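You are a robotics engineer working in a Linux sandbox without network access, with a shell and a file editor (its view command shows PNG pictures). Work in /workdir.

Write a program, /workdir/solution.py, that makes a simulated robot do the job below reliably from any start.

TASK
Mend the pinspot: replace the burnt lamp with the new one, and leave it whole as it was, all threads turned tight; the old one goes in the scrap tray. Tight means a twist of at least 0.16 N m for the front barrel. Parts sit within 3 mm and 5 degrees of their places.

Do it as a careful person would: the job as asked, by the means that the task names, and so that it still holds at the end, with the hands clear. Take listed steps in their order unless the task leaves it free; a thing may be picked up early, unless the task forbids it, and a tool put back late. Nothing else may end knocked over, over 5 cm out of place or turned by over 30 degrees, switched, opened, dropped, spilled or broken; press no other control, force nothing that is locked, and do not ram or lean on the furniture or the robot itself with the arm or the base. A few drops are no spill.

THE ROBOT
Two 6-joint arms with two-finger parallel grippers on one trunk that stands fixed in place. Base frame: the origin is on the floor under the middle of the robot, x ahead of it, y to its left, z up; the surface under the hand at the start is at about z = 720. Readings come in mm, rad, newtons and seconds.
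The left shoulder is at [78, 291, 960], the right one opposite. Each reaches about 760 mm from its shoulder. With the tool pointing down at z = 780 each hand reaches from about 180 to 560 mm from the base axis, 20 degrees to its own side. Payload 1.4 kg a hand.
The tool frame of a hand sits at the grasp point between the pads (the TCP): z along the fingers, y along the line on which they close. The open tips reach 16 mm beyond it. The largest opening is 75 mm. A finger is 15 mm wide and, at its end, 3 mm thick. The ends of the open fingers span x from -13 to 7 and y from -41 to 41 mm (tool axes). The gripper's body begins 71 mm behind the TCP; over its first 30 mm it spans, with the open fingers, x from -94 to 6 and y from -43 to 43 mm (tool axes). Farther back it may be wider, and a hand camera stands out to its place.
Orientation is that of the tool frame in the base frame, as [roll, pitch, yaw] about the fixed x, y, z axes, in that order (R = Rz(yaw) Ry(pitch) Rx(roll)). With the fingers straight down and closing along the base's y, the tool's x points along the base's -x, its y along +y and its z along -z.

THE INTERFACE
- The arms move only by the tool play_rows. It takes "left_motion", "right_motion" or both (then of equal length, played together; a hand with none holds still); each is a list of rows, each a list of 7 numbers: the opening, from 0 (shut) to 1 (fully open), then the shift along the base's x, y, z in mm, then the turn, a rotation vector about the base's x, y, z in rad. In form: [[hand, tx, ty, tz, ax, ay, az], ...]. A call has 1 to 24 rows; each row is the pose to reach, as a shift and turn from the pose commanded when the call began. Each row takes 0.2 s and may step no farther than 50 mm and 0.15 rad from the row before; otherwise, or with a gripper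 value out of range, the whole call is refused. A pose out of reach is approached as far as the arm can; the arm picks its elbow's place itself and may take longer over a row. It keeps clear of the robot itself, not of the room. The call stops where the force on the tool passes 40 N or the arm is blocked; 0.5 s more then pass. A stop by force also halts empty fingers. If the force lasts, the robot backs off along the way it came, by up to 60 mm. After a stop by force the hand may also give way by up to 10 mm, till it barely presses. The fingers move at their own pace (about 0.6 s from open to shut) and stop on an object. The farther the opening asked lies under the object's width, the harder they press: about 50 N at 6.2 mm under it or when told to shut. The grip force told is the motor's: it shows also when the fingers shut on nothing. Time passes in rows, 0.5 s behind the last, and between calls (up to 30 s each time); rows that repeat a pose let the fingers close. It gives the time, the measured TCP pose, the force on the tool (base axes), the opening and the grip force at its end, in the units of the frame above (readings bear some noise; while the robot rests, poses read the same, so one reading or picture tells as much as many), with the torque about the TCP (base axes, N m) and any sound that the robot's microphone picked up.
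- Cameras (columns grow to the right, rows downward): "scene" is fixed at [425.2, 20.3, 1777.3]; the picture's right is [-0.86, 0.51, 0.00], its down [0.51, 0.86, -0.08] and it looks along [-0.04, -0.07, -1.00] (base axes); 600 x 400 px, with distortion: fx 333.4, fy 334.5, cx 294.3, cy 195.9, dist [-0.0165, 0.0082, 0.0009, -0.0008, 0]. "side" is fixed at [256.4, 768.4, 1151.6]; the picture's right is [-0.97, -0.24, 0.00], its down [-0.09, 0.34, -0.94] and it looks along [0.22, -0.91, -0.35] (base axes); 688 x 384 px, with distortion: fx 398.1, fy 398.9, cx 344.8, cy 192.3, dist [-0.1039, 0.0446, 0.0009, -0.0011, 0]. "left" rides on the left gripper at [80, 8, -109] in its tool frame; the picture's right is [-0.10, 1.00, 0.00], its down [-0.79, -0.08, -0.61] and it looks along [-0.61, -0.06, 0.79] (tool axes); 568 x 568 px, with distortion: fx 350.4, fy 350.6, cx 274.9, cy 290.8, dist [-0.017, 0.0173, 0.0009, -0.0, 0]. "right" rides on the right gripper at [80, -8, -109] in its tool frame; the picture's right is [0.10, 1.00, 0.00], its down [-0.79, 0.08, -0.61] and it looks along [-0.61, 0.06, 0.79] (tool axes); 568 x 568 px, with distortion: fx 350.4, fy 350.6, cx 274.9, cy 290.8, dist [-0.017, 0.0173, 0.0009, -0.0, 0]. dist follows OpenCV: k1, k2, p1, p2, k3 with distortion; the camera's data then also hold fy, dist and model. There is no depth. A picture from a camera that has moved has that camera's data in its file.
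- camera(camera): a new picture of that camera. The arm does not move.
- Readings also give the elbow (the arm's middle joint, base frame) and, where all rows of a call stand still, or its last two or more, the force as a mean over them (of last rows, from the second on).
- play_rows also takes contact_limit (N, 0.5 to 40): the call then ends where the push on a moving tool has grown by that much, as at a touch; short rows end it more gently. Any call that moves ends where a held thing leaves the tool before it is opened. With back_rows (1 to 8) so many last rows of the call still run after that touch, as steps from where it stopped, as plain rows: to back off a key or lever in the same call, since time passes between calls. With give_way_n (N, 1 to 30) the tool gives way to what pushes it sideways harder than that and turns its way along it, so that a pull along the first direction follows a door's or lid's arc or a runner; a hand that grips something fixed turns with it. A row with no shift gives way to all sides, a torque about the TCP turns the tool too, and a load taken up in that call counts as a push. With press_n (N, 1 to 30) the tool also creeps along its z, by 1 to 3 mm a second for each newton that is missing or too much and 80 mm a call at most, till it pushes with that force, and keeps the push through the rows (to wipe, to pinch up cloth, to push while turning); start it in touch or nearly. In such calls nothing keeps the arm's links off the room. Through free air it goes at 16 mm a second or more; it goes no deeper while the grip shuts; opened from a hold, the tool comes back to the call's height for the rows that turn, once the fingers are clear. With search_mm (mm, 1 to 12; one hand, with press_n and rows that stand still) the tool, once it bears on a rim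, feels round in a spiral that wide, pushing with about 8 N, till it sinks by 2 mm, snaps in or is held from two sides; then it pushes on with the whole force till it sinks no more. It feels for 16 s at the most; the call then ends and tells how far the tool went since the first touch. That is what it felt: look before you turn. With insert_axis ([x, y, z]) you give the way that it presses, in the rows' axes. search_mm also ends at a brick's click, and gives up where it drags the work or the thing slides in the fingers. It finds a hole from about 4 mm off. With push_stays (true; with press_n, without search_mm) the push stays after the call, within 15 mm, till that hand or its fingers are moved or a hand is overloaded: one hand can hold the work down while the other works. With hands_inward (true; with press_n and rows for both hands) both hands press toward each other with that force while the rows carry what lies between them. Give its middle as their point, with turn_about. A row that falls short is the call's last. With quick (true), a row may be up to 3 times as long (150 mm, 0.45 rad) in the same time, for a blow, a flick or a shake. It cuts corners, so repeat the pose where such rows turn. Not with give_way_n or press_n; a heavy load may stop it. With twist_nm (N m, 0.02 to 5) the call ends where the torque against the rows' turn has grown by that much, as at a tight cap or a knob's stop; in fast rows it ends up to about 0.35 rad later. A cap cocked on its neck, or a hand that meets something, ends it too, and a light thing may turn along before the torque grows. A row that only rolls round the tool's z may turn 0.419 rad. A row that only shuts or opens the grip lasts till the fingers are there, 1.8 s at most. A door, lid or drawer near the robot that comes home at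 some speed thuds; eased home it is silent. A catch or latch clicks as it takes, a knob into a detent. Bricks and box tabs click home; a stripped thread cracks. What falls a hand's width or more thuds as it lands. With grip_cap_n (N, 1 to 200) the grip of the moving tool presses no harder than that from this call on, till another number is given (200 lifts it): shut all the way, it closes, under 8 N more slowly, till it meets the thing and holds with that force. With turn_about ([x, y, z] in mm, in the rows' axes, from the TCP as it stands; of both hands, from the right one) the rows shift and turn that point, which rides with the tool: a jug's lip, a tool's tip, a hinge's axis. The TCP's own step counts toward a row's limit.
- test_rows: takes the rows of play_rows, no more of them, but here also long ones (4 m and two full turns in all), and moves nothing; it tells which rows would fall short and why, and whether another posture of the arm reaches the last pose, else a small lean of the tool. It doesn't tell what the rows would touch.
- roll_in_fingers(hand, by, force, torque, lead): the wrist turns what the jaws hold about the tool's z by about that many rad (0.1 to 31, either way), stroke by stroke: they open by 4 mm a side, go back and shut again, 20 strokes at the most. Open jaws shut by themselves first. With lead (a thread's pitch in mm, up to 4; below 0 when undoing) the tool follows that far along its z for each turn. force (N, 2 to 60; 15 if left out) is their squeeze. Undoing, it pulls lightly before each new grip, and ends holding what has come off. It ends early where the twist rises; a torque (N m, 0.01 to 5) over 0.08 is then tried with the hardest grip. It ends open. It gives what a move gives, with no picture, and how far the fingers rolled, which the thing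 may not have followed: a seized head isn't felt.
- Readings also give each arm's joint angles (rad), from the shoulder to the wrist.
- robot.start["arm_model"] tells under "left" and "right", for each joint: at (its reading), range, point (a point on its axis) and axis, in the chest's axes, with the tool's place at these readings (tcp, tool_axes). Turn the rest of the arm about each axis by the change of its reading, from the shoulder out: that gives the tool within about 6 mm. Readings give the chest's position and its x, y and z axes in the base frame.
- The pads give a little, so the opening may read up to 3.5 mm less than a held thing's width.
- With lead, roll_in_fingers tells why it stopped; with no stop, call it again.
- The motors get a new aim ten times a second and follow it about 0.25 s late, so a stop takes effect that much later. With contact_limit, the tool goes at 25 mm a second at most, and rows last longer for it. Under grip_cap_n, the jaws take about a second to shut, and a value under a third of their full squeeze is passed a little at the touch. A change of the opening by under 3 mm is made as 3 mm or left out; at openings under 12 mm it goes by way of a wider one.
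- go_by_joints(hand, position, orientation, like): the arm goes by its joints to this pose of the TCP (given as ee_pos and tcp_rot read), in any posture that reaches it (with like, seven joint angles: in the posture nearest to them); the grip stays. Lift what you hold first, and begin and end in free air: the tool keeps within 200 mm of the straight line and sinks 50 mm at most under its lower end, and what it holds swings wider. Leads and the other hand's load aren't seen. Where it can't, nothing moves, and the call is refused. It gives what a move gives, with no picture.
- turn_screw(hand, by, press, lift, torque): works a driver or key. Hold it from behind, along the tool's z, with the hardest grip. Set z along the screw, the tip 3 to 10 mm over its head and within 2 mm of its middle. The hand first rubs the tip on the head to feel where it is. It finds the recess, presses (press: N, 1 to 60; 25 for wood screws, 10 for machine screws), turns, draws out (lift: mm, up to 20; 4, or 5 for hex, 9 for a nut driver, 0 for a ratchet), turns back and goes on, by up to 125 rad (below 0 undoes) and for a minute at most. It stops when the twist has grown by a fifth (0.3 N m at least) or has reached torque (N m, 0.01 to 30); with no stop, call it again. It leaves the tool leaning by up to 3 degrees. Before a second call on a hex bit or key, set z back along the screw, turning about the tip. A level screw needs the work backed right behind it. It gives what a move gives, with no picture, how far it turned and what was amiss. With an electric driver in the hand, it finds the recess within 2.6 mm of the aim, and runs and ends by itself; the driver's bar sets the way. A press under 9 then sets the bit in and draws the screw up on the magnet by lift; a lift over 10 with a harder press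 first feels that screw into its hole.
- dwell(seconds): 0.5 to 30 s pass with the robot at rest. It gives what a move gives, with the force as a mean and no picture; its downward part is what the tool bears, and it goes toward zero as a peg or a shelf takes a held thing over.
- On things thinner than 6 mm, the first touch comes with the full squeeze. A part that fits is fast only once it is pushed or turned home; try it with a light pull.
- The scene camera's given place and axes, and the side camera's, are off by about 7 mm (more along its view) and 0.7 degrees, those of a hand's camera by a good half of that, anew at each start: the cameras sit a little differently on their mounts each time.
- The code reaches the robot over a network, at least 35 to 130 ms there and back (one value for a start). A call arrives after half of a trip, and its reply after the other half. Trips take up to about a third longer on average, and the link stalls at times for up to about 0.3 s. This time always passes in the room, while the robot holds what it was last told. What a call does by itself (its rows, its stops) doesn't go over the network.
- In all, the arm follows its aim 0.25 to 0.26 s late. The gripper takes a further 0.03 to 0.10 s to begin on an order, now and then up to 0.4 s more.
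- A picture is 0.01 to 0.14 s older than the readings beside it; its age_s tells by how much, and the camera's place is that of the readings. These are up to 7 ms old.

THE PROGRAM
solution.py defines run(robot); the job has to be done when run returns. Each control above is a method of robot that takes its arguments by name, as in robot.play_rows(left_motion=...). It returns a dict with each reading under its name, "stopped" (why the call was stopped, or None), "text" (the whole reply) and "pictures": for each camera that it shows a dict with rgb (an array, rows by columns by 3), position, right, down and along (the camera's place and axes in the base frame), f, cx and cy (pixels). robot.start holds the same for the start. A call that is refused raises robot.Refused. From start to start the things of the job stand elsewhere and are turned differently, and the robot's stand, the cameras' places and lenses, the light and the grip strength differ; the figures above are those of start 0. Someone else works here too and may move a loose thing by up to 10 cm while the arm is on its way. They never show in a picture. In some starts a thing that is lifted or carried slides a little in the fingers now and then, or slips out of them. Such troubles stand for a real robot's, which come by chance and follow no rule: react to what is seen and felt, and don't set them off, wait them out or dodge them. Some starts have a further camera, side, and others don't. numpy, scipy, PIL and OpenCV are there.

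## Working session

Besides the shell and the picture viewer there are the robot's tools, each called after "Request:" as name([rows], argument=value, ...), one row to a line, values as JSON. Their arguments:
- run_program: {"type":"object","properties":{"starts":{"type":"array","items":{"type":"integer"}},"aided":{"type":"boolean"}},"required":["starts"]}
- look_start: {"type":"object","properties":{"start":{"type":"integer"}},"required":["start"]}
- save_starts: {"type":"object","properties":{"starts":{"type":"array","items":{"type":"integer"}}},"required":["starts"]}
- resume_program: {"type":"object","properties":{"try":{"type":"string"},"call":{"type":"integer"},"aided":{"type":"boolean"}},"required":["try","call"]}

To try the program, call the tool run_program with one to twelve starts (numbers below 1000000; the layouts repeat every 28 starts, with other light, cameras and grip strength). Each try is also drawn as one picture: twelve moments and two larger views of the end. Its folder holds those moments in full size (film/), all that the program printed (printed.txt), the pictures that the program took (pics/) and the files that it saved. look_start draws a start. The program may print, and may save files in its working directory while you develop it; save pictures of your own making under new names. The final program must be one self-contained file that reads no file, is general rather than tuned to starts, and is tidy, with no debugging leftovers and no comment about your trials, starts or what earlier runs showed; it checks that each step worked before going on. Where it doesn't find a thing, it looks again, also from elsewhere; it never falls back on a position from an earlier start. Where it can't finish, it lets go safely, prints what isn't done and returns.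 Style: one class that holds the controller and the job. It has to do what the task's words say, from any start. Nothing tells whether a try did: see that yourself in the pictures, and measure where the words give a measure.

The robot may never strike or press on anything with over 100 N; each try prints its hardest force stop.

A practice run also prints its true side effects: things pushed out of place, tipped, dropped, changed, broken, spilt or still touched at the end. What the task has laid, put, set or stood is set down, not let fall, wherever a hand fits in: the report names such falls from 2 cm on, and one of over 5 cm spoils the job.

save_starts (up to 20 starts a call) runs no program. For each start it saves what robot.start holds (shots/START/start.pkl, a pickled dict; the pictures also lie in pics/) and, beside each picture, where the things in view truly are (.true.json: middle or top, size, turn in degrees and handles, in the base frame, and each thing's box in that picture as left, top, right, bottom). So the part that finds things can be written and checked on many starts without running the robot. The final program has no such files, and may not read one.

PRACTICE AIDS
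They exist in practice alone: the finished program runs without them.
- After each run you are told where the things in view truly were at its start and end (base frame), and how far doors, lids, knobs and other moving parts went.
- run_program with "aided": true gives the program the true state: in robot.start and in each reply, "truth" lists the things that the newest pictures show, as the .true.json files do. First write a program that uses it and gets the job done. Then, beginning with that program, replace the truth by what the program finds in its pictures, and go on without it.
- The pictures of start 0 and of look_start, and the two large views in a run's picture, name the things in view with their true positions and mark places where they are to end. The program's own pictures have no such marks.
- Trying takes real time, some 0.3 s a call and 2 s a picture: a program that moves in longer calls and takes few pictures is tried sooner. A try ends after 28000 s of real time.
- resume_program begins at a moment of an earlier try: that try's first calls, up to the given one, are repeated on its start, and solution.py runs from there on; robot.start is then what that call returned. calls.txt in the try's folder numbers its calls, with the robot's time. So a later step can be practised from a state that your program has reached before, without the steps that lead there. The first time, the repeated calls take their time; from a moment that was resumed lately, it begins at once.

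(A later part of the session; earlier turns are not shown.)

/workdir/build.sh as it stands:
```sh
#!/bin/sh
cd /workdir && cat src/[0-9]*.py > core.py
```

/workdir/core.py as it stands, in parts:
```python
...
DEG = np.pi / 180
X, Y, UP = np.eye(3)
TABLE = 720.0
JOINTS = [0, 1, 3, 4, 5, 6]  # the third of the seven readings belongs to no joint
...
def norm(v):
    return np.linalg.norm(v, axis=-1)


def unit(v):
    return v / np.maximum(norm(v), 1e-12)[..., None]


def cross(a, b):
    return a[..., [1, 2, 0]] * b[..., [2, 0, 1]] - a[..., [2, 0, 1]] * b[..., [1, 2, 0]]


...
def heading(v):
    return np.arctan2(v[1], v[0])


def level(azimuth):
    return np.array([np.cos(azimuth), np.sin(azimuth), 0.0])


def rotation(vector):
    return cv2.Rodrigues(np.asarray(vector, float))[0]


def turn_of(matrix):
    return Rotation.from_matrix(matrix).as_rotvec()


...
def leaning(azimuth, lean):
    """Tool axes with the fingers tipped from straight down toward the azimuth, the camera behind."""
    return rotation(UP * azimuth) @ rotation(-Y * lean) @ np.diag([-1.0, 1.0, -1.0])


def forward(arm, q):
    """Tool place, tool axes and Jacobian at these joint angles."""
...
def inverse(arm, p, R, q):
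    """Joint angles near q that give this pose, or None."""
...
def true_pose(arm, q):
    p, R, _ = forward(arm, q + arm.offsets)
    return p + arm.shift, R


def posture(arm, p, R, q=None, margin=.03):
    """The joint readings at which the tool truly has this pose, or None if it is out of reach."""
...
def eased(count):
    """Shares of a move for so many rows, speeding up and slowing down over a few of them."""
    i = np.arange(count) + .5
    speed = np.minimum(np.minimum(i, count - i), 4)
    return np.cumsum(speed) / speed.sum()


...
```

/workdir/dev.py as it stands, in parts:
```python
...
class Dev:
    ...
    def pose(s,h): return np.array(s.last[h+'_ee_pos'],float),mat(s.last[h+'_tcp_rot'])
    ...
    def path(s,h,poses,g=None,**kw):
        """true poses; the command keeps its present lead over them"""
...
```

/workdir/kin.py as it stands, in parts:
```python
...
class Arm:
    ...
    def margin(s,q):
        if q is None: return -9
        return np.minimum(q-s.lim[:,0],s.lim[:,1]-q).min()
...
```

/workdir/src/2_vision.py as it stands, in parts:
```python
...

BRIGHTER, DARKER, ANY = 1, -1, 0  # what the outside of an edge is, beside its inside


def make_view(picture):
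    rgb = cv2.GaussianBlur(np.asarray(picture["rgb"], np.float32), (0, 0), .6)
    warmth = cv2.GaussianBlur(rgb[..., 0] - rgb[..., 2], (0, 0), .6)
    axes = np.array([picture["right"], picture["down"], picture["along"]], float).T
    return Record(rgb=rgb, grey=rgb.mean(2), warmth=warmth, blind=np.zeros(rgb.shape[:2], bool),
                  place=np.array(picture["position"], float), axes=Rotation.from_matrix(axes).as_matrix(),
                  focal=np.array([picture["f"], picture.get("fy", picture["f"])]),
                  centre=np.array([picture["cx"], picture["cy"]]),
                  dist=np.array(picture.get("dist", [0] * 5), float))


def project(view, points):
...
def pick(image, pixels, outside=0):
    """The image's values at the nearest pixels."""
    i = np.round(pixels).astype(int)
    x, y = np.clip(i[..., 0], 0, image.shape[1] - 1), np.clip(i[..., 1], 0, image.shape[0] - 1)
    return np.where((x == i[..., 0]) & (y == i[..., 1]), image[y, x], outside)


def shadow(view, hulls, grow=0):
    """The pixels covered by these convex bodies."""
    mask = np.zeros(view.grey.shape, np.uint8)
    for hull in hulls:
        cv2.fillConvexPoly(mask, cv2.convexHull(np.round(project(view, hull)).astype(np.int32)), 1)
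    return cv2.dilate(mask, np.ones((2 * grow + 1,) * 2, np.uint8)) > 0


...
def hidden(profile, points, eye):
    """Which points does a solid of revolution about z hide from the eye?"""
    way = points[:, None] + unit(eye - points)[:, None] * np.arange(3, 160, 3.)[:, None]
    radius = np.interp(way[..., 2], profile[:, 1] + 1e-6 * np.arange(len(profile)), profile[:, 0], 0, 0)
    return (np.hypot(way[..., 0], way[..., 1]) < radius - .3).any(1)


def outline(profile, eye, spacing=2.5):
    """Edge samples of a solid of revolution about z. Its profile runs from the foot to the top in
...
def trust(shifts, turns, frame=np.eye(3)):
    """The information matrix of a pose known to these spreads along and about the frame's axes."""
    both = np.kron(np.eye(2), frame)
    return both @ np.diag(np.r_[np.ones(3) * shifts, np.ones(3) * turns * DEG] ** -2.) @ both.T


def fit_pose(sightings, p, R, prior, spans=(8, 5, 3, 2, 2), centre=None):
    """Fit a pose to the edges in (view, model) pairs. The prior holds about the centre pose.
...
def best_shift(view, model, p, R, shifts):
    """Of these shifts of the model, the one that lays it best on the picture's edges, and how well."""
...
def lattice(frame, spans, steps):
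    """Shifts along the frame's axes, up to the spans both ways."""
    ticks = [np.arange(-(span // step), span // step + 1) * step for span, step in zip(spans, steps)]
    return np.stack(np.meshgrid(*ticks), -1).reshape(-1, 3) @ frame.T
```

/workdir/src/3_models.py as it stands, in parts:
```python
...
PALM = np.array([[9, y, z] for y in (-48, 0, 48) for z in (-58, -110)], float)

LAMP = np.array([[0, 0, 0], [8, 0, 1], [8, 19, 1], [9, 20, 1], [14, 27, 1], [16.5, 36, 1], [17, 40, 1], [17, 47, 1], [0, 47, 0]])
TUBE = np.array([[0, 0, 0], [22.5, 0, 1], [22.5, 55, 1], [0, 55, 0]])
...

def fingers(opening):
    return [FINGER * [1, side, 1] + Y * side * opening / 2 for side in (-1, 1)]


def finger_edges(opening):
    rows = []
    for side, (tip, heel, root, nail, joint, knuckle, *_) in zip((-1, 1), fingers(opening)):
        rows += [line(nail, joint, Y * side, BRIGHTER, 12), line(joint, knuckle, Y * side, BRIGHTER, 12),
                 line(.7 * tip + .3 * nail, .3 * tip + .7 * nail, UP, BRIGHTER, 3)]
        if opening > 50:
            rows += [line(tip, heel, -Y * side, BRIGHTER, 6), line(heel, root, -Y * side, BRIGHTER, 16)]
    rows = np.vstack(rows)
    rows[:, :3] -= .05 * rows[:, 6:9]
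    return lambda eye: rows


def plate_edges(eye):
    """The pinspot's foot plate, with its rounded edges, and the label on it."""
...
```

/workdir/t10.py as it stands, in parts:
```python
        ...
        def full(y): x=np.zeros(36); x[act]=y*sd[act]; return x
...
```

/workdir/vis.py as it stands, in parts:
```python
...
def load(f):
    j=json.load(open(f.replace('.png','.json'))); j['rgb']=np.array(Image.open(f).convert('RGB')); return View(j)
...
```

View /workdir/v/a.png

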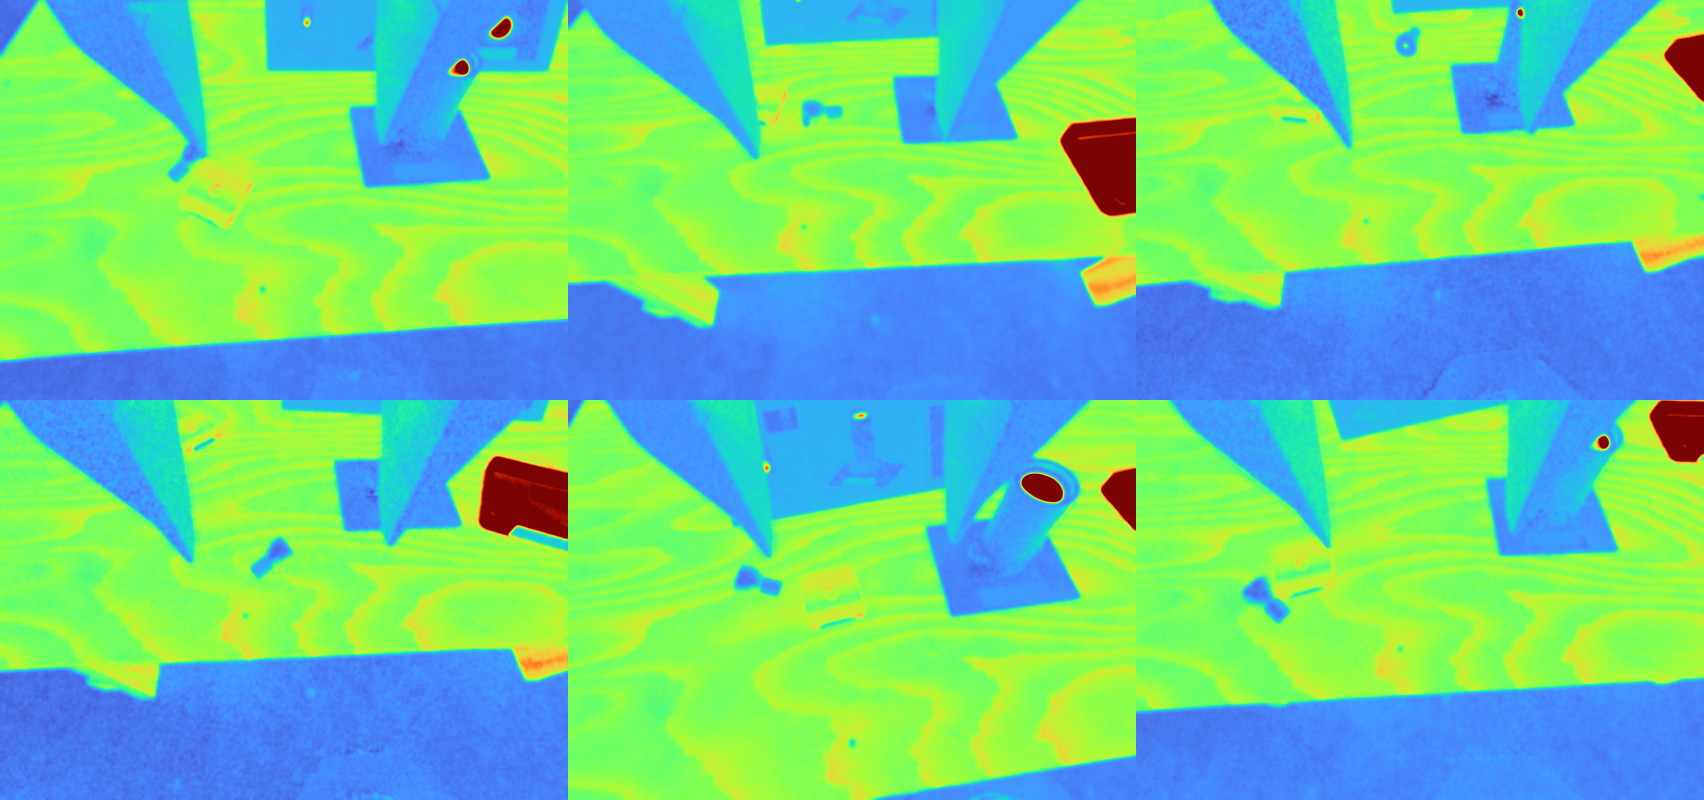

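```bash
cd /workdir && python - <<'E'
s=open('src/2_vision.py').read()
s=s.replace('''    axes = np.array([picture["right"], picture["down"], picture["along"]], float).T
    return Record(rgb=rgb, grey=rgb.mean(2), warmth=warmth, blind=np.zeros(rgb.shape[:2], bool),
                  place=np.array(picture["position"], float), axes=Rotation.from_matrix(axes).as_matrix(),
''','''    axes = np.array([picture["right"], picture["down"], picture["along"]], float).T
    return Record(grey=rgb.mean(2), warmth=warmth, colours=sort_colours(rgb), blind=np.zeros(rgb.shape[:2], bool),
                  place=np.array(picture["position"], float), axes=Rotation.from_matrix(axes).as_matrix(),
''')
s=s.replace('''

def make_view(picture):''','''UNSEEN, WOOD, DARK, PALE, AMBER, RED = range(6)


def sort_colours(rgb):
    """Name each pixel's colour, taking the picture's wood as the measure of its light and cast."""
    logs = np.log(cv2.GaussianBlur(rgb, (0, 0), .8) + 6)
    warm, red, grey = logs[..., 0] - logs[..., 2], logs[..., 0] - logs[..., 1], rgb.mean(2)
    like_wood = (warm > .1) & (warm < .8)
    for _ in range(3):
        wood = like_wood & (grey > 60) & (red < .3)
        warmth, light = (np.median(warm[wood]), np.median(grey[wood])) if wood.sum() > 500 else (.35, 135)
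        like_wood = abs(warm - warmth) < .2
    colours = np.where(grey < .62 * light, DARK, PALE)
    colours[(warm > warmth - .17) & (grey > .3 * light)] = WOOD
    vivid = (warm > warmth + .55) & (rgb[..., 0] > .35 * light)
    colours[vivid] = np.where(warm - red > .25 * red, AMBER, RED)[vivid]
    return colours.astype(np.uint8)


def make_view(picture):''')
s=s.replace('''BRIGHTER, DARKER, ANY = 1, -1, 0  # what the outside of an edge is, beside its inside
''','''BRIGHTER, DARKER, ANY = 1, -1, 0  # what the outside of an edge is, beside its inside
''')
open('src/2_vision.py','w').write(s)
s=open('src/3_models.py').read()
a=s.index('LAMP = np'); b=s.index('def fingers')
s=s[:a]+'''# Profiles of the round parts, and the heights at which they sit on the pinspot.
LAMP = np.array([[0, 0, 0], [8, 0, 1], [8, 20, 1], [13.4, 26.8, 1], [17.05, 35.8, 1], [17.05, 46.7, 1], [0, 46.7, 0]])
STACK = np.array([[0, 0, 0], [22.7, 0, 1], [22.7, 55.3, 2], [22.7, 68.6, 1], [0, 68.6, 0]])
BARREL = np.array([[0, 0, 0], [27.4, 0, 1], [28.05, .7, 1], [28.05, 91.3, 1], [27.4, 92, 1], [0, 92, 0]])
SOCKET = np.array([[0, 59, 0], [28, 59, 0], [28, 60, 0], [23, 60, 2], [23, 69.3, 1], [17.4, 69.3, 0], [17.4, 75.6, 1],
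                   [9, 75.6, 2], [0, 75.6, 0]])
HOUSING = np.array([[0, 12, 0], [31, 12, 0], [31, 59, 0], [0, 59, 0]])
KNOBS = np.array([[x, y, z] for x in (-16, 16) for y in (-47, 47) for z in (12, 52)], float)
SOCKET_TOP = 75.6


'''+s[b:]+'''
def round_edges(profile):
    return lambda eye: outline(profile, eye, profile[:, 0].max() / 10)


def round_hull(profile, p, R):
    """Points on the rings of a round part."""
    ring = np.array([level(a) for a in np.arange(16) * np.pi / 8])
    return p + np.vstack([ring * r + UP * z for r, z, _ in profile[1:-1]]) @ R.T


def pinspot_edges(part):
    """The edge model of the pinspot with this part as its outermost one, or with none."""
    def model(eye):
        rows = plate_edges(eye)
        way = rows[:, None, :3] + unit(eye - rows[:, :3])[:, None] * np.arange(0, 120, 4.)[:, None]
        rows = rows[~((way > KNOBS.min(0)) & (way < KNOBS.max(0))).all(2).any(1) & ~hidden(HOUSING, rows[:, :3], eye)]
        rows = np.vstack([rows[~hidden(SOCKET, rows[:, :3], eye)], outline(SOCKET, eye)])
        if part is None:
            return rows
        cover = part.profile + [.6, part.seat, 0]
        rows = rows[~hidden(cover, rows[:, :3], eye)]
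        if part.profile is BARREL:
            barrel = outline(BARREL + [0, part.seat, 0], eye, 4)
            barrel[:, 9] = BRIGHTER
            rows = np.vstack([rows[(rows[:, 2] < 20)], barrel[barrel[:, 2] > part.seat + 25]])
        return rows
    return model


def hand_points(opening):
    """Points all over the hand, its camera and its wrist, in tool axes."""
    share = np.linspace(0, 1, 7)[:, None]
    points = [f[a] + share * (f[b] - f[a]) for f in fingers(opening)
              for a, b in ((0, 1), (1, 2), (3, 4), (4, 5), (2, 7), (5, 6), (7, 8))]
    points.append(lattice(np.eye(3), (52, 48, 20), (13, 12, 20)) + [-44, 0, -86])
    points.append(lattice(np.eye(3), (20, 30, 20), (20, 15, 20)) + [84, 0, -116])
    points.append(lattice(np.eye(3), (45, 45, 50), (22.5, 22.5, 50)) + [0, 0, -170])
    return np.vstack(points)


# ---------------------------------------------------------------- maps of the table

CELL = 3.0
CELLS = np.stack(np.meshgrid(np.arange(120, 900, CELL), np.arange(-690, 690, CELL), indexing="ij"), -1)


def cell_of(points):
    """Column and row of the map's cell under each point."""
    return ((points[..., :2] - CELLS[0, 0]) / CELL)[..., ::-1]


def from_above(view, height=TABLE):
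    """The view's colours, laid out on a level plane."""
    points = np.dstack([CELLS, np.full(CELLS.shape[:2], height)])
    colours = pick(np.where(view.blind, UNSEEN, view.colours), project(view, points), UNSEEN)
    steep = norm(CELLS - view.place[:2]) < 3 * (view.place[2] - height)
    return np.where(steep & ((points - view.place) @ view.axes[:, 2] > 30), colours, UNSEEN)


def find_rectangles(colours, colour, halves, count):
    """The likeliest places and turns for a rectangle of this colour with wood all round it."""
    evidence = (colours == colour).astype(np.float32) - (colours == WOOD)
    reach = int((norm(np.array(halves)) + 18) / CELL)
    offsets = np.stack(np.mgrid[-reach:reach + 1, -reach:reach + 1], -1) * CELL
    yaws, merits = np.arange(-90, 90, 5) * DEG, []
    for yaw in yaws:
        outside = (abs(offsets @ rotation(UP * yaw)[:2, :2]) - halves).max(-1)
        inner, border = outside < 0, (outside >= 0) & (outside < 15)
        merits.append(cv2.filter2D(evidence, -1, inner / inner.sum() - border / border.sum()) / 2)
    best, found = np.max(merits, 0), []
    for _ in range(count):
        i = np.unravel_index(best.argmax(), best.shape)
        found.append(Record(p=np.r_[CELLS[i], TABLE], R=rotation(UP * yaws[np.argmax([m[i] for m in merits])]), score=best[i]))
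        best[norm(CELLS - CELLS[i]) < min(halves)] = -1
    return found

'''
open('src/3_models.py','w').write(s)
E
cat > src/5_robot.py <<'E'

class PinspotRepair:
    """The controller for both arms, and the job."""

    def __init__(self, robot):
        self.robot = robot
        self.left, self.right = (self.make_arm(name, side) for name, side in (("left", 1), ("right", -1)))
        self.barrel = Record(name="front barrel", profile=BARREL, seat=60.0, colours=(DARK,), squeeze=30)
        self.stack = Record(name="lens tube", profile=STACK, seat=69.4, colours=(PALE, AMBER), squeeze=25)
        self.burnt = Record(name="burnt lamp", profile=LAMP, seat=60.4, colours=(DARK,), squeeze=35)
        self.lamp = Record(name="new lamp", profile=LAMP, seat=60.4, colours=(PALE, DARK), squeeze=35)
        self.parts = [self.burnt, self.lamp, self.stack, self.barrel]
        for part in self.parts:
            part.pose = None  # where it was last seen on the table
        self.fitted = [self.burnt, self.stack, self.barrel]
        self.pinspot = self.tray = self.block = None
        self.bare = np.zeros(CELLS.shape[:2], bool)  # where the table's top has been seen
        self.views = []
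        self.read(robot.start)
        for arm in (self.left, self.right):
            arm.goal = arm.q

    def make_arm(self, name, side):
        start = self.robot.start
        model, chest = start["arm_model"][name], np.array(start["chest position"])
        points = np.array(model["point"])[JOINTS] + chest
        camera, p = make_view(start["pictures"][name]), np.array(start[name + "_ee_pos"])
        R = Rotation.from_euler("xyz", start[name + "_tcp_rot"]).as_matrix()
        return Record(name=name, side=side, base=points[0], points=points, axes=unit(np.array(model["axis"])[JOINTS]),
                      rest=np.array(model["at"])[JOINTS], limits=np.array(model["range"])[JOINTS],
                      tcp=np.array(model["tcp"]) + chest, frame=Rotation.from_matrix(np.array(model["tool_axes"]).T).as_matrix(),
                      offsets=np.zeros(6), shift=np.zeros(3), mount=((camera.place - p) @ R, R.T @ camera.axes),
                      jaws=1.0, held=None, grasp=None)

    # ------------------------------------------------------------ moving
    # arm.goal is the posture in which the arm would rest, in free air, under its present command.

    def read(self, reply):
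        self.reply = reply
        for arm in (self.left, self.right):
            R = Rotation.from_euler("xyz", reply[arm.name + "_tcp_rot"]).as_matrix()
            rough = np.array(reply[arm.name + "_joint angles"])[JOINTS]
            fine = inverse(arm, np.array(reply[arm.name + "_ee_pos"]), R, rough)
            arm.q = rough if fine is None else fine
            arm.p, arm.R = true_pose(arm, arm.q)
            arm.opening, arm.force = reply[arm.name + "_opening"], np.array(reply[arm.name + "_force"])

    def play(self, arm, postures, hold=2, **options):
        p0, R0, _ = forward(arm, arm.goal)
        poses = [forward(arm, q) for q in postures]
        rows = [[arm.jaws, *(p - p0), *turn_of(R @ R0.T)] for p, R, _ in poses + poses[-1:] * hold]
        self.read(self.robot.play_rows(**{arm.name + "_motion": np.array(rows).tolist()}, **options))
        arm.goal = postures[-1]
        if self.reply["stopped"]:
            arm.goal = arm.q
            raise RuntimeError(f"the {arm.name} arm was stopped: {self.reply['stopped']}")

    def line(self, arm, p, R, q):
        """Postures along the straight way from posture q to this pose, or None."""
        p0, R0 = true_pose(arm, q)
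        turn, way = turn_of(R @ R0.T), [q]
        for share in np.linspace(0, 1, 2 + int(max(norm(p - p0) / 15, norm(turn) / .08)))[1:]:
            way.append(posture(arm, p0 + share * (p - p0), rotation(share * turn) @ R0, way[-1]))
            if way[-1] is None or abs(way[-1] - way[-2]).max() > .5:
                return None
        return way

    def follow(self, arm, way, pace=30, hold=2):
        """Go along these postures at up to so many mm a row, gently at both ends of each call."""
        way, poses = np.array(way), [forward(arm, q) for q in way]
        rows = [max(norm(b[0] - a[0]) / pace, norm(turn_of(b[1] @ a[1].T)) / min(.13, pace / 100), abs(dq).max() / .14)
                for a, b, dq in zip(poses, poses[1:], np.diff(way, axis=0))]
        marks = np.r_[0, np.cumsum(rows)] + 1e-9 * np.arange(len(way))
        calls = int(marks[-1] / 17) + 1
        share = marks[-1] / calls
        for call in range(calls):
            at = (call + eased(int(np.ceil(share + min(4, 1.5 * share))))) * share
            self.play(arm, list(np.array([np.interp(at, marks, angles) for angles in way.T]).T), hold * (call == calls - 1))

    def move(self, arm, p, R=None, pace=30, hold=2):
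        way = self.line(arm, p, true_pose(arm, arm.goal)[1] if R is None else R, arm.goal)
        if way is None:
            raise RuntimeError(f"the {arm.name} arm does not reach {np.round(p)}")
        self.follow(arm, way, pace, hold)

    def settle(self, arm, p, R, within=.7, tries=5):
        """In free air, take out what friction and sag leave of a move."""
        for _ in range(tries):
            miss, tilt = p - arm.p, norm(turn_of(R @ arm.R.T))
            if norm(miss[:2]) < within and abs(miss[2]) < 1 + 1.5 * within and tilt < (.4 + within) * DEG:
                break
            arm.goal = arm.q
            self.move(arm, p, R, 8)

    def push(self, arm, force, hold=3):
        """Lead the command by what the soft joints need to push this much harder."""
        J = forward(arm, arm.q)[2]
        lead = J[:3].T @ force / 1000 / np.array([80, 80, 80, 10, 10, 10])
        self.follow(arm, [arm.goal, arm.goal + lead], 8, hold)

    def set_jaws(self, arm, opening, squeeze=200):
        arm.jaws = opening / 75
        self.play(arm, [arm.goal], 0, grip_cap_n=squeeze)

    def heights(self, but=None):
        """How high the things on each cell of the table reach, with a little room round them."""
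        unknown = ~self.bare & (CELLS[..., 0] > (self.pinspot.p[0] + 40 if self.pinspot else 700))
        high = np.clip(cv2.distanceTransform(unknown.astype(np.uint8), cv2.DIST_L2, 3) * CELL * 2 - 30, 0, 280)
        hulls = [round_hull(part.profile, part.pose.p, part.pose.R) for part in self.parts if part.pose and part is not but]
        for thing, size in ((self.pinspot, (60, 75, 13)), (self.tray, (75, 55, 32)), (self.block, (30, 30, 18))):
            if thing and thing is not but:
                hulls.append(thing.p + lattice(thing.R, size, size))
        if self.pinspot:
            hulls.append(self.pinspot.p + KNOBS @ self.pinspot.R.T)
            hulls += [round_hull(profile, self.pinspot.p, self.pinspot.R) for profile in (HOUSING, SOCKET)]
            hulls += [round_hull(part.profile, *self.seat_of(part)) for part in self.fitted if part is not but]
        for hull in sorted(hulls, key=lambda hull: hull[:, 2].max()):
            corners = cv2.convexHull(np.round(cell_of(hull)).astype(np.int32))
            cv2.fillConvexPoly(high, corners, hull[:, 2].max() - TABLE)
        return high

    def room(self, arm, poses, high, opening=None, margin=15):
        """The least height of the hand, and of what it holds, over whatever lies within the margin."""
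        points = hand_points(arm.opening if opening is None else opening)
        if arm.held:
            points = np.vstack([points, round_hull(arm.held.profile, arm.grasp.p, arm.grasp.R)])
        size = 2 * int(margin / CELL) + 1
        high = cv2.dilate(high, cv2.getStructuringElement(cv2.MORPH_ELLIPSE, (size, size)))
        points = np.vstack([p + points @ R.T for p, R in poses])
        return (points[:, 2] - TABLE - pick(high, cell_of(points))).min()

    def route(self, arm, p, R, high):
        """A clear way to the pose: straight, or else up, across and down."""
        here, turned = true_pose(arm, arm.goal)
        end = posture(arm, p, R)
        if end is None:
            return None
        for height in (0, 830, 880, 930, 960, 1000):
            if 0 < height < min(here[2], p[2]):
                continue
            over = [np.r_[place[:2], max(place[2], height)] for place in (here, p)]
            up, down = self.line(arm, over[0], turned, arm.goal), self.line(arm, over[1], R, end)
            if up is None or down is None:
                continue
            for across in (self.line(arm, over[1], R, up[-1]), list(np.linspace(up[-1], down[-1], 30))):
                if across and abs(across[-1] - down[-1]).max() < .05:
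                    poses = [true_pose(arm, q) for q in across]
                    ends = [true_pose(arm, q) for q in up[1:] + down[1:]]
                    if self.room(arm, poses, high) > 15 and self.room(arm, ends, high, margin=3) > 0:
                        return up + across + down[::-1]
        return None

    def travel(self, arm, p, R, hold=3):
        arm.goal = arm.q
        way = self.route(arm, p, R, self.heights())
        if way is None:
            raise RuntimeError(f"the {arm.name} arm has no clear way to {np.round(p)}")
        self.follow(arm, way, 24 if arm.held else 34, hold)

    def retire(self, arm):
        self.travel(arm, np.array([235, 400 * arm.side, 950]), leaning(.4 * arm.side, 10 * DEG), 0)

    def radial(self, arm, place):
        return heading(place - arm.base)

    def seat_of(self, part):
        return self.pinspot.p + self.pinspot.R[:, 2] * part.seat, self.pinspot.R

    # ------------------------------------------------------------ looking

    def aim_view(self, arm, view):
        """Give the view the camera's true place, as far as it is known, and mask the hand in it."""
        p, R = true_pose(arm, view.q)
        view.place, view.axes = p + R @ arm.mount[0], R @ arm.mount[1]
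        view.blind = shadow(view, [p + hull @ R.T for hull in fingers(view.opening) + [PALM]], 4)
        return view

    def look(self, arm):
        reply = self.robot.camera(camera=arm.name)
        self.read(reply)
        view = make_view(reply["pictures"][arm.name])
        view.q, view.opening = arm.q, arm.opening
        return self.aim_view(arm, view)

    def look_at(self, arm, place, distance, azimuth, slopes=(20, 35, 5, 50)):
        """Look at a place from about this far, with the first lean of the tool that can get there."""
        high = self.heights()
        arm.goal = arm.q
        for slope in slopes:
            for turn in (0, .4, -.4):
                R = leaning(azimuth + turn, slope * DEG)
                p = place - R @ (arm.mount[0] + unit(np.array([-.42, 0, .91])) * distance)
                if self.route(arm, p, R, high):
                    self.travel(arm, p, R)
                    return self.look(arm)
        return None

    def survey(self, arm):
        """Views of the arm's half of the table, one after the other."""
        for x, y in ((430, 130), (380, 330), (560, 300), (580, 80), (420, -60), (400, 500), (260, 200)):
            place = np.array([x, y * arm.side, TABLE])
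            view = self.look_at(arm, place, 390, self.radial(arm, place) / 2, (10, 25, 40))
            if view:
                yield view

    def chart(self, view):
        self.bare |= from_above(view) == WOOD

    # ------------------------------------------------------------ calibrating

    def calibrate_camera(self, arm):
        """Find where the camera truly sits, from the fingers' edges at three openings."""
        place, axes = arm.mount
        sightings = []
        for opening, turn in ((75, 0), (0, .2), (38, -.2), (75, .4)):
            arm.jaws = opening / 75
            self.travel(arm, np.array([300, 300 * arm.side, 930]), leaning(turn, 5 * DEG))
            view = self.look(arm)
            view.place, view.axes, view.blind = place, axes, np.zeros_like(view.blind)
            sightings.append((view, finger_edges(arm.opening, place)))
        starts = [best_shift(view, model, place, np.eye(3), lattice(axes, (9, 9, 9), (1.5, 1.5, 3)))[0] for view, model in sightings]
        fit = max((fit_pose(sightings, place + shift, np.eye(3), trust(3, .25), (6, 4, 3, 2, 2), (place, np.eye(3)))
                   for shift in starts), key=lambda fit: fit.score)
        if fit.score < .5:
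            raise RuntimeError(f"the {arm.name} camera does not show its fingers")
        arm.mount = (place + (place - fit.p) @ fit.R, fit.R.T @ axes)
        return fit

    def fit_pinspot(self, view, guess, doubt, tilt):
        """The pinspot's pose in this view, within some mm and degrees of the guess, or None."""
        model = pinspot_edges(self.fitted[-1] if self.fitted else None)
        shift = best_shift(view, model, guess.p, guess.R, lattice(view.axes, (doubt, doubt, 0), (1.5, 1.5, 1)))[0]
        spans = (10, 10, 7, 7, 5, 3, 2, 2) if tilt > 1 else (6, 4, 3, 2, 2)
        fit = fit_pose([(view, model)], guess.p + shift, guess.R, trust(doubt, tilt), spans)
        return fit if fit.score > .6 and fit.count > 45 else None

    def search_pinspot(self, arm, views):
        for view in views:
            for guess in find_rectangles(from_above(view, TABLE + 12), DARK, (60, 75), 2):
                fits = [self.fit_pinspot(view, Record(p=guess.p, R=guess.R @ rotation(UP * turn)), 12, 5)
                        for turn in (0, np.pi) if guess.score > .3]
                if any(fits):
                    return view, max((fit for fit in fits if fit), key=lambda fit: fit.count)
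        raise RuntimeError("the pinspot is nowhere in sight")

    def solve_joints(self, arm, sightings, anchor=None):
        """The joints' offsets and the base's shift that make all the sightings of the pinspot agree."""
        spread = np.r_[np.full(3, .5 * DEG), np.full(3, 2.5 * DEG), np.full(3, 15)]
        start = anchor or sightings[-1][1]

        def misfit(x):
            arm.offsets, arm.shift = np.split(x[:9] * spread, [6])
            self.pinspot = Record(p=np.r_[start.p[:2] + x[9:11], TABLE], R=rotation(UP * (heading(start.R[:, 0]) + x[11] * DEG)))
            gaps = [x[:9], x[9:] * (10 if anchor else 0.01)]
            for view, fit in sightings:
                p, R = true_pose(arm, view.q)
                turn = R @ arm.mount[1] @ view.axes.T
                seen = p + R @ arm.mount[0] + turn @ (fit.p - view.place)
                gaps.append(fit.weights @ np.r_[seen - self.pinspot.p, turn_of(turn @ fit.R @ self.pinspot.R.T)])
            return np.concatenate(gaps)

        for view, fit in sightings:
            lever = np.block([[np.eye(3), cross(np.eye(3), fit.p - view.place).T], [np.zeros((3, 3)), np.eye(3)]])
            noise = np.linalg.inv(fit.information + trust(50, 20)) + lever @ np.linalg.inv(trust(.5, .12)) @ lever.T
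            fit.weights = np.linalg.cholesky(np.linalg.inv(noise)).T
        best = least_squares(misfit, np.r_[np.r_[arm.offsets, arm.shift] / spread, 0, 0, 0], loss="soft_l1", max_nfev=15)
        gaps = misfit(best.x)[12:]
        self.read(self.reply)
        return np.sqrt(np.mean(gaps ** 2))

    def calibrate_joints(self, arm):
        """Look at the pinspot from all round, and fit the arm's errors to what is seen."""
        anchor = self.pinspot
        sightings = [self.search_pinspot(arm, self.survey(arm))]
        misfit = self.solve_joints(arm, sightings)
        for turn, lean, back, height in ((0, 20, 110, 190), (45, 12, 100, 180), (50, 32, 85, 135), (0, 48, 90, 125),
                                         (-50, 32, 85, 135), (-45, 12, 100, 180), (0, 28, 15, 200)):
            azimuth = self.radial(arm, self.pinspot.p) + turn * DEG
            p, R = self.pinspot.p - level(azimuth) * back + UP * height, leaning(azimuth, lean * DEG)
            if self.route(arm, p, R, self.heights()):
                self.travel(arm, p, R)
                view = self.look(arm)
                fit = self.fit_pinspot(view, self.pinspot, 18, 3)
                if fit:
                    sightings.append((view, fit))
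                    misfit = self.solve_joints(arm, sightings)
        if len(sightings) < 5 or misfit > 2.5:
            raise RuntimeError(f"the {arm.name} arm's sightings of the pinspot do not agree")
        if anchor and norm(anchor.p - self.pinspot.p) < 50:
            self.solve_joints(arm, sightings, anchor)
        for view, _ in sightings:
            self.chart(self.aim_view(arm, view))
        return misfit

E
python - <<'E'
s=open('/workdir/src/3_models.py').read()
s=s.replace("def finger_edges(opening):\n","def finger_edges(opening, origin):\n").replace("rows[:, :3] -= .05 * rows[:, 6:9]","rows[:, :3] -= origin + .05 * rows[:, 6:9]")
open('/workdir/src/3_models.py','w').write(s)
E
cat > wrap.py <<'E'
"""dev wrapper: logs truth, keeps checkpoints"""
import sys,time,pickle,os,traceback
sys.path.insert(0,'/workdir')
from core import *
import core
np.set_printoptions(precision=1,suppress=True,linewidth=200)
class Spy:
    def __init__(s,robot,n=0): s.r=robot; s.start=robot.start; s.Refused=robot.Refused; s.n=n; s.truth={}; s.pic=None; s.note(robot.start)
    def note(s,o):
        s.last=o
        for t in o.get('truth') or []:
            if 'centre' in t: s.truth[t['name']]=t
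        return o
    def __getattr__(s,name):
        def call(**k):
            o=getattr(s.r,name)(**k); s.n+=1; return s.note(o)
        return call
class Job(PinspotRepair):
    def say(s,*a): print(f"[{s.robot.n} t{s.reply['clock']:.0f} c{time.process_time():.0f}]",*a,flush=True)
    def tr(s,*names):
        for n in names:
            t=s.robot.truth.get(n)
            if t: s.say('   truth',n,t['centre'],'yaw',t['yaw'],'tilt',t['tilt'])
    def mark(s,name):
        d={k:v for k,v in s.__dict__.items() if k not in('robot','reply')}
        pickle.dump((s.robot.n,d),open(f'state_{name}.pkl','wb')); s.say('== mark',name)
    def look(s,arm):
        v=super().look(arm); v.n=s.robot.n
        pic=s.reply['pictures'][arm.name]; os.makedirs('views',exist_ok=True)
        pickle.dump(dict(pic=pic,place=v.place,axes=v.axes,q=v.q,opening=v.opening,tool=(arm.p,arm.R),truth=dict(s.robot.truth),arm=arm.name,pinspot=s.pinspot,held=arm.held and arm.held.name,grasp=arm.grasp),open(f'views/{v.n:03d}.pkl','wb'))
        return v
    @classmethod
    def resume(cls,robot,f):
        n,d=pickle.load(open('/workdir/runs/'+f,'rb')); s=cls.__new__(cls); s.__dict__.update(d); s.robot=Spy(robot,n)
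        for p in s.parts+[getattr(s,k) for k in('tube','lens') if hasattr(s,k)]:
            for k,v in vars(core).items():
                if isinstance(v,np.ndarray) and k.isupper() and v.shape==p.profile.shape and np.allclose(v,p.profile,atol=.6): p.profile=v
        s.read(robot.start); return s
E
cat > solution.py <<'E'
import sys; sys.path.insert(0,'/workdir')
from wrap import *
def run(robot):
    J=Job(Spy(robot))
    for arm in(J.left,J.right): J.retire(arm)
    for arm in(J.right,J.left):
        f=J.calibrate_camera(arm); J.say(arm.name,'mount',arm.mount[0],round(f.score,2))
        m=J.calibrate_joints(arm); J.say('joints',arm.offsets/DEG,arm.shift,round(m,2),J.pinspot.p,round(heading(J.pinspot.R[:,0])/DEG,1))
        for i,v in zip(range(4),J.survey(arm)): J.chart(v)
        if arm is J.right: J.retire(arm)
    J.mark('cal')
    T=J.robot.truth; J.tr('pinspot body'); off=J.pinspot.p-np.r_[T['pinspot body']['centre'][:2],720]
    for n in('new lamp','lamp block'):
        c=np.array(T[n]['centre'])+off
        for az,d in((0,260),(.7,200)): J.look_at(J.left,c,d,J.radial(J.left,c)+az)
E
./build.sh; python -c "import wrap"
```

```text
(no output)
```

Request:
run_program(starts=[0,1,8,27], aided=true)

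```text
start 0: the program crashed; ended at 9 s after 4 calls; force stops 0; side effects: none; picture: runs/018_start0/film.png
truly, at the start (base frame, mm): amber filter lens middle [405.0, 30.0, 848.0], turned -90.0 degrees; new lamp middle [422.0, 278.0, 734.0], turned -62.0 degrees; front barrel middle [405.0, 30.0, 826.0], turned -90.0 degrees; scrap tray top [408.0, -300.0, 724.0], turned -52.0 degrees; pinspot body middle [405.0, 30.0, 758.0], turned -90.0 degrees; lamp block middle [326.0, 314.0, 729.0], turned -77.0 degrees; scrap tray middle [408.0, -300.0, 736.0], turned -52.0 degrees
truly, at the end (base frame, mm): amber filter lens middle [405.0, 30.0, 848.0], turned -90.0 degrees; new lamp middle [422.0, 278.0, 734.0], turned -62.0 degrees; front barrel middle [405.0, 30.0, 826.0], turned -90.0 degrees; scrap tray top [408.0, -300.0, 724.0], turned -52.0 degrees; scrap tray middle [408.0, -300.0, 736.0], turned -52.0 degrees; lamp block middle [326.0, 314.0, 729.0], turned -77.0 degrees; pinspot body middle [405.0, 30.0, 758.0], turned -90.0 degrees
Traceback (most recent call last):
  File "solution.py", line 7, in run
    f=J.calibrate_camera(arm); J.say(arm.name,'mount',arm.mount[0],round(f.score,2))
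  File "/workdir/core.py", line 643, in calibrate_camera
    view = self.look(arm)
  File "/workdir/wrap.py", line 28, in look
    v=super().look(arm); v.n=s.robot.n
  File "/workdir/core.py", line 605, in look
    self.read(reply)
    ~~~~~~~~~^^^^^^^
  File "/workdir/core.py", line 466, in read
    R = Rotation.from_euler("xyz", reply[arm.name + "_tcp_rot"]).as_matrix()
                                   ~~~~~^^^^^^^^^^^^^^^^^^^^^^^
KeyError: 'left_tcp_rot'

start 1: the program crashed; ended at 10 s after 4 calls; force stops 0; side effects: none; picture: runs/018_start1/film.png
truly, at the start (base frame, mm): amber filter lens middle [455.0, -20.0, 848.0], turned -90.0 degrees; new lamp middle [438.0, 264.0, 733.0], turned 97.0 degrees; front barrel middle [455.0, -20.0, 826.0], turned -90.0 degrees; scrap tray top [390.0, -321.0, 724.0], turned -61.0 degrees; lamp block middle [398.0, 225.0, 729.0], turned -118.0 degrees; pinspot body middle [455.0, -20.0, 758.0], turned -90.0 degrees; scrap tray middle [390.0, -321.0, 736.0], turned -61.0 degrees; pinspot leaflet middle [679.0, -52.0, 853.0], turned -94.0 degrees
truly, at the end (base frame, mm): amber filter lens middle [455.0, -20.0, 848.0], turned -90.0 degrees; new lamp middle [438.0, 264.0, 733.0], turned 97.0 degrees; front barrel middle [455.0, -20.0, 826.0], turned -90.0 degrees; scrap tray top [390.0, -321.0, 724.0], turned -61.0 degrees; scrap tray middle [390.0, -321.0, 736.0], turned -61.0 degrees; lamp block middle [398.0, 225.0, 729.0], turned -118.0 degrees; pinspot body middle [455.0, -20.0, 758.0], turned -90.0 degrees
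Traceback (most recent call last):
  File "solution.py", line 7, in run
    f=J.calibrate_camera(arm); J.say(arm.name,'mount',arm.mount[0],round(f.score,2))
  File "/workdir/core.py", line 643, in calibrate_camera
    view = self.look(arm)
  File "/workdir/wrap.py", line 28, in look
    v=super().look(arm); v.n=s.robot.n
  File "/workdir/core.py", line 605, in look
    self.read(reply)
    ~~~~~~~~~^^^^^^^
  File "/workdir/core.py", line 466, in read
    R = Rotation.from_euler("xyz", reply[arm.name + "_tcp_rot"]).as_matrix()
                                   ~~~~~^^^^^^^^^^^^^^^^^^^^^^^
KeyError: 'left_tcp_rot'

start 8: the program crashed; ended at 10 s after 4 calls; force stops 0; side effects: none; picture: runs/018_start8/film.png
truly, at the start (base frame, mm): amber filter lens middle [455.0, 30.0, 848.0], turned -90.0 degrees; new lamp middle [618.0, 90.0, 734.0], turned -52.0 degrees; front barrel middle [455.0, 30.0, 826.0], turned -90.0 degrees; scrap tray top [460.0, -256.0, 724.0], turned -82.0 degrees; pinspot body middle [455.0, 30.0, 758.0], turned -90.0 degrees; scrap tray middle [460.0, -256.0, 736.0], turned -82.0 degrees; lamp block middle [595.0, 304.0, 729.0], turned -106.0 degrees
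truly, at the end (base frame, mm): amber filter lens middle [455.0, 30.0, 848.0], turned -90.0 degrees; new lamp middle [618.0, 90.0, 734.0], turned -52.0 degrees; front barrel middle [455.0, 30.0, 826.0], turned -90.0 degrees; scrap tray top [460.0, -256.0, 724.0], turned -82.0 degrees; scrap tray middle [460.0, -256.0, 736.0], turned -82.0 degrees; pinspot body middle [455.0, 30.0, 758.0], turned -90.0 degrees; lamp block middle [595.0, 304.0, 729.0], turned -106.0 degrees
Traceback (most recent call last):
  File "solution.py", line 7, in run
    f=J.calibrate_camera(arm); J.say(arm.name,'mount',arm.mount[0],round(f.score,2))
  File "/workdir/core.py", line 643, in calibrate_camera
    view = self.look(arm)
  File "/workdir/wrap.py", line 28, in look
    v=super().look(arm); v.n=s.robot.n
  File "/workdir/core.py", line 605, in look
    self.read(reply)
    ~~~~~~~~~^^^^^^^
  File "/workdir/core.py", line 466, in read
    R = Rotation.from_euler("xyz", reply[arm.name + "_tcp_rot"]).as_matrix()
                                   ~~~~~^^^^^^^^^^^^^^^^^^^^^^^
KeyError: 'left_tcp_rot'

start 27: the program crashed; ended at 3 s after 1 calls; force stops 0; side effects: none; picture: runs/018_start27/film.png
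truly, at the start (base frame, mm): amber filter lens middle [505.0, 30.0, 848.0], turned -90.0 degrees; new lamp middle [397.0, 363.0, 733.0], turned -167.0 degrees; front barrel middle [505.0, 30.0, 826.0], turned -90.0 degrees; scrap tray top [644.0, -264.0, 724.0], turned -94.0 degrees; lamp block middle [439.0, 334.0, 729.0], turned -76.0 degrees; pinspot body middle [505.0, 30.0, 758.0], turned -90.0 degrees
truly, at the end (base frame, mm): amber filter lens middle [505.0, 30.0, 848.0], turned -90.0 degrees; new lamp middle [397.0, 363.0, 733.0], turned -167.0 degrees; front barrel middle [505.0, 30.0, 826.0], turned -90.0 degrees; scrap tray top [644.0, -264.0, 724.0], turned -94.0 degrees; lamp block middle [439.0, 334.0, 729.0], turned -76.0 degrees; pinspot body middle [505.0, 30.0, 758.0], turned -90.0 degrees
Traceback (most recent call last):
  File "solution.py", line 5, in run
    for arm in(J.left,J.right): J.retire(arm)
                                ~~~~~~~~^^^^^
  File "/workdir/core.py", line 586, in retire
    self.travel(arm, np.array([235, 400 * arm.side, 950]), leaning(.4 * arm.side, 10 * DEG), 0)
    ~~~~~~~~~~~^^^^^^^^^^^^^^^^^^^^^^^^^^^^^^^^^^^^^^^^^^^^^^^^^^^^^^^^^^^^^^^^^^^^^^^^^^^^^^^^
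  File "/workdir/core.py", line 582, in travel
    raise RuntimeError(f"the {arm.name} arm has no clear way to {np.round(p)}")
RuntimeError: the right arm has no clear way to [ 235 -400  950]
```

```bash
cd /workdir && python - <<'E'
s=open('src/5_robot.py').read()
s=s.replace('''        reply = self.robot.camera(camera=arm.name)
        self.read(reply)
        view = make_view(reply["pictures"][arm.name])
        view.q, view.opening = arm.q, arm.opening
''','''        view = make_view(self.robot.camera(camera=arm.name)["pictures"][arm.name])
        R = view.axes @ arm.drawn[1].T
        q = inverse(arm, view.place - R @ arm.drawn[0], R, arm.q)
        view.q, view.opening = arm.q if q is None else q, arm.opening
''')
s=s.replace('''        return Record(name=name, side=side''','''        mount = (camera.place - p) @ R, R.T @ camera.axes
        return Record(name=name, side=side''').replace("mount=((camera.place - p) @ R, R.T @ camera.axes),","drawn=mount, mount=mount,")
s=s.replace("place, axes = arm.mount\n","place, axes = arm.drawn\n")
s=s.replace("rotation(share * turn) @ R0, way[-1]))","rotation(share * turn) @ R0, way[-1], -.01))")
open('src/5_robot.py','w').write(s)
s=open('wrap.py').read()
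s=s.replace("pic=s.reply['pictures']","pic=s.robot.last['pictures']").replace("tool=(arm.p,arm.R)","tool=true_pose(arm,v.q)")
open('wrap.py','w').write(s)
E
./build.sh
```

```text
(no output)
```

Request:
run_program(starts=[1,27], aided=true)

```text
start 1: the program ran to its end; ended at 135 s after 75 calls; force stops 0; side effects: none; picture: runs/019_start1/film.png
truly, at the start (base frame, mm): amber filter lens middle [455.0, -20.0, 848.0], turned -90.0 degrees; new lamp middle [438.0, 264.0, 733.0], turned 97.0 degrees; front barrel middle [455.0, -20.0, 826.0], turned -90.0 degrees; scrap tray top [390.0, -321.0, 724.0], turned -61.0 degrees; lamp block middle [398.0, 225.0, 729.0], turned -118.0 degrees; pinspot body middle [455.0, -20.0, 758.0], turned -90.0 degrees; scrap tray middle [390.0, -321.0, 736.0], turned -61.0 degrees; pinspot leaflet middle [679.0, -52.0, 853.0], turned -94.0 degrees
truly, at the end (base frame, mm): amber filter lens middle [455.0, -20.0, 848.0], turned -90.0 degrees; new lamp middle [438.0, 264.0, 733.0], turned 97.0 degrees; front barrel middle [455.0, -20.0, 826.0], turned -90.0 degrees; scrap tray top [390.0, -321.0, 724.0], turned -61.0 degrees; lamp block middle [398.0, 225.0, 729.0], turned -118.0 degrees; pinspot body middle [455.0, -20.0, 758.0], turned -90.0 degrees; scrap tray middle [390.0, -321.0, 736.0], turned -61.0 degrees; pinspot leaflet middle [679.0, -52.0, 853.0], turned -94.0 degrees
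[10 t18 c1] right mount [  84.1   -7.2 -110.6] 0.69
[26 t46 c4] joints [ 0.  -0.1  0.2  0.8  0.3  4.1] [0.  0.  0.5] 1.36 [453.9 -16.3 720. ] -0.4
[43 t76 c6] left mount [  82.9    7.3 -114.8] 0.75
[59 t105 c9] joints [ 0.8  0.2  0.2 -0.5  1.5  2.3] [-2.6  8.3  3.6] 1.37 [453.9 -16.3 720. ] -0.4
[67 t120 c10] == mark cal
[67 t120 c10]    truth pinspot body [455.0, -20.0, 758.0] yaw -90.0 tilt 0

start 27: the program ran to its end; ended at 139 s after 77 calls; force stops 0; side effects: none; picture: runs/019_start27/film.png
truly, at the start (base frame, mm): amber filter lens middle [505.0, 30.0, 848.0], turned -90.0 degrees; new lamp middle [397.0, 363.0, 733.0], turned -167.0 degrees; front barrel middle [505.0, 30.0, 826.0], turned -90.0 degrees; scrap tray top [644.0, -264.0, 724.0], turned -94.0 degrees; lamp block middle [439.0, 334.0, 729.0], turned -76.0 degrees; pinspot body middle [505.0, 30.0, 758.0], turned -90.0 degrees
truly, at the end (base frame, mm): amber filter lens middle [505.0, 30.0, 848.0], turned -90.0 degrees; new lamp middle [397.0, 363.0, 733.0], turned -167.0 degrees; front barrel middle [505.0, 30.0, 826.0], turned -90.0 degrees; scrap tray top [644.0, -264.0, 724.0], turned -94.0 degrees; lamp block middle [439.0, 334.0, 729.0], turned -76.0 degrees; pinspot body middle [505.0, 30.0, 758.0], turned -90.0 degrees; pinspot leaflet middle [803.0, 137.0, 853.0], turned -73.0 degrees
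[10 t17 c1] right mount [  77.4   -7.3 -105. ] 0.78
[26 t47 c5] joints [ 0.   0.1 -0.1 -0.9  4.3  5.4] [ 0.  -0.   1.4] 1.25 [519.6  19.  720. ] -1.8
[43 t76 c6] left mount [  83.7    5.9 -108.5] 0.72
[61 t110 c11] joints [ 0.9  0.4  0.2  3.2 -2.1  1.3] [34.9  7.  -0.3] 1.47 [519.6  19.  720. ] -1.8
[69 t124 c11] == mark cal
[69 t124 c11]    truth pinspot body [505.0, 30.0, 758.0] yaw -90.0 tilt 0
```

```bash
cd /workdir && sed -i 's/spread = np.r_\[np.full(3, .5 \* DEG), np.full(3, 2.5 \* DEG), np.full(3, 15)\]/spread = np.r_[np.array([2, .5, .5, 2.5, 2.5, 3]) * DEG, 40, 40, 15]/; s/x\[9:\] \* (10 if anchor else 0.01)/x[9:] * (10 if anchor else 0.003)/' src/5_robot.py && ./build.sh
```

```text
(no output)
```

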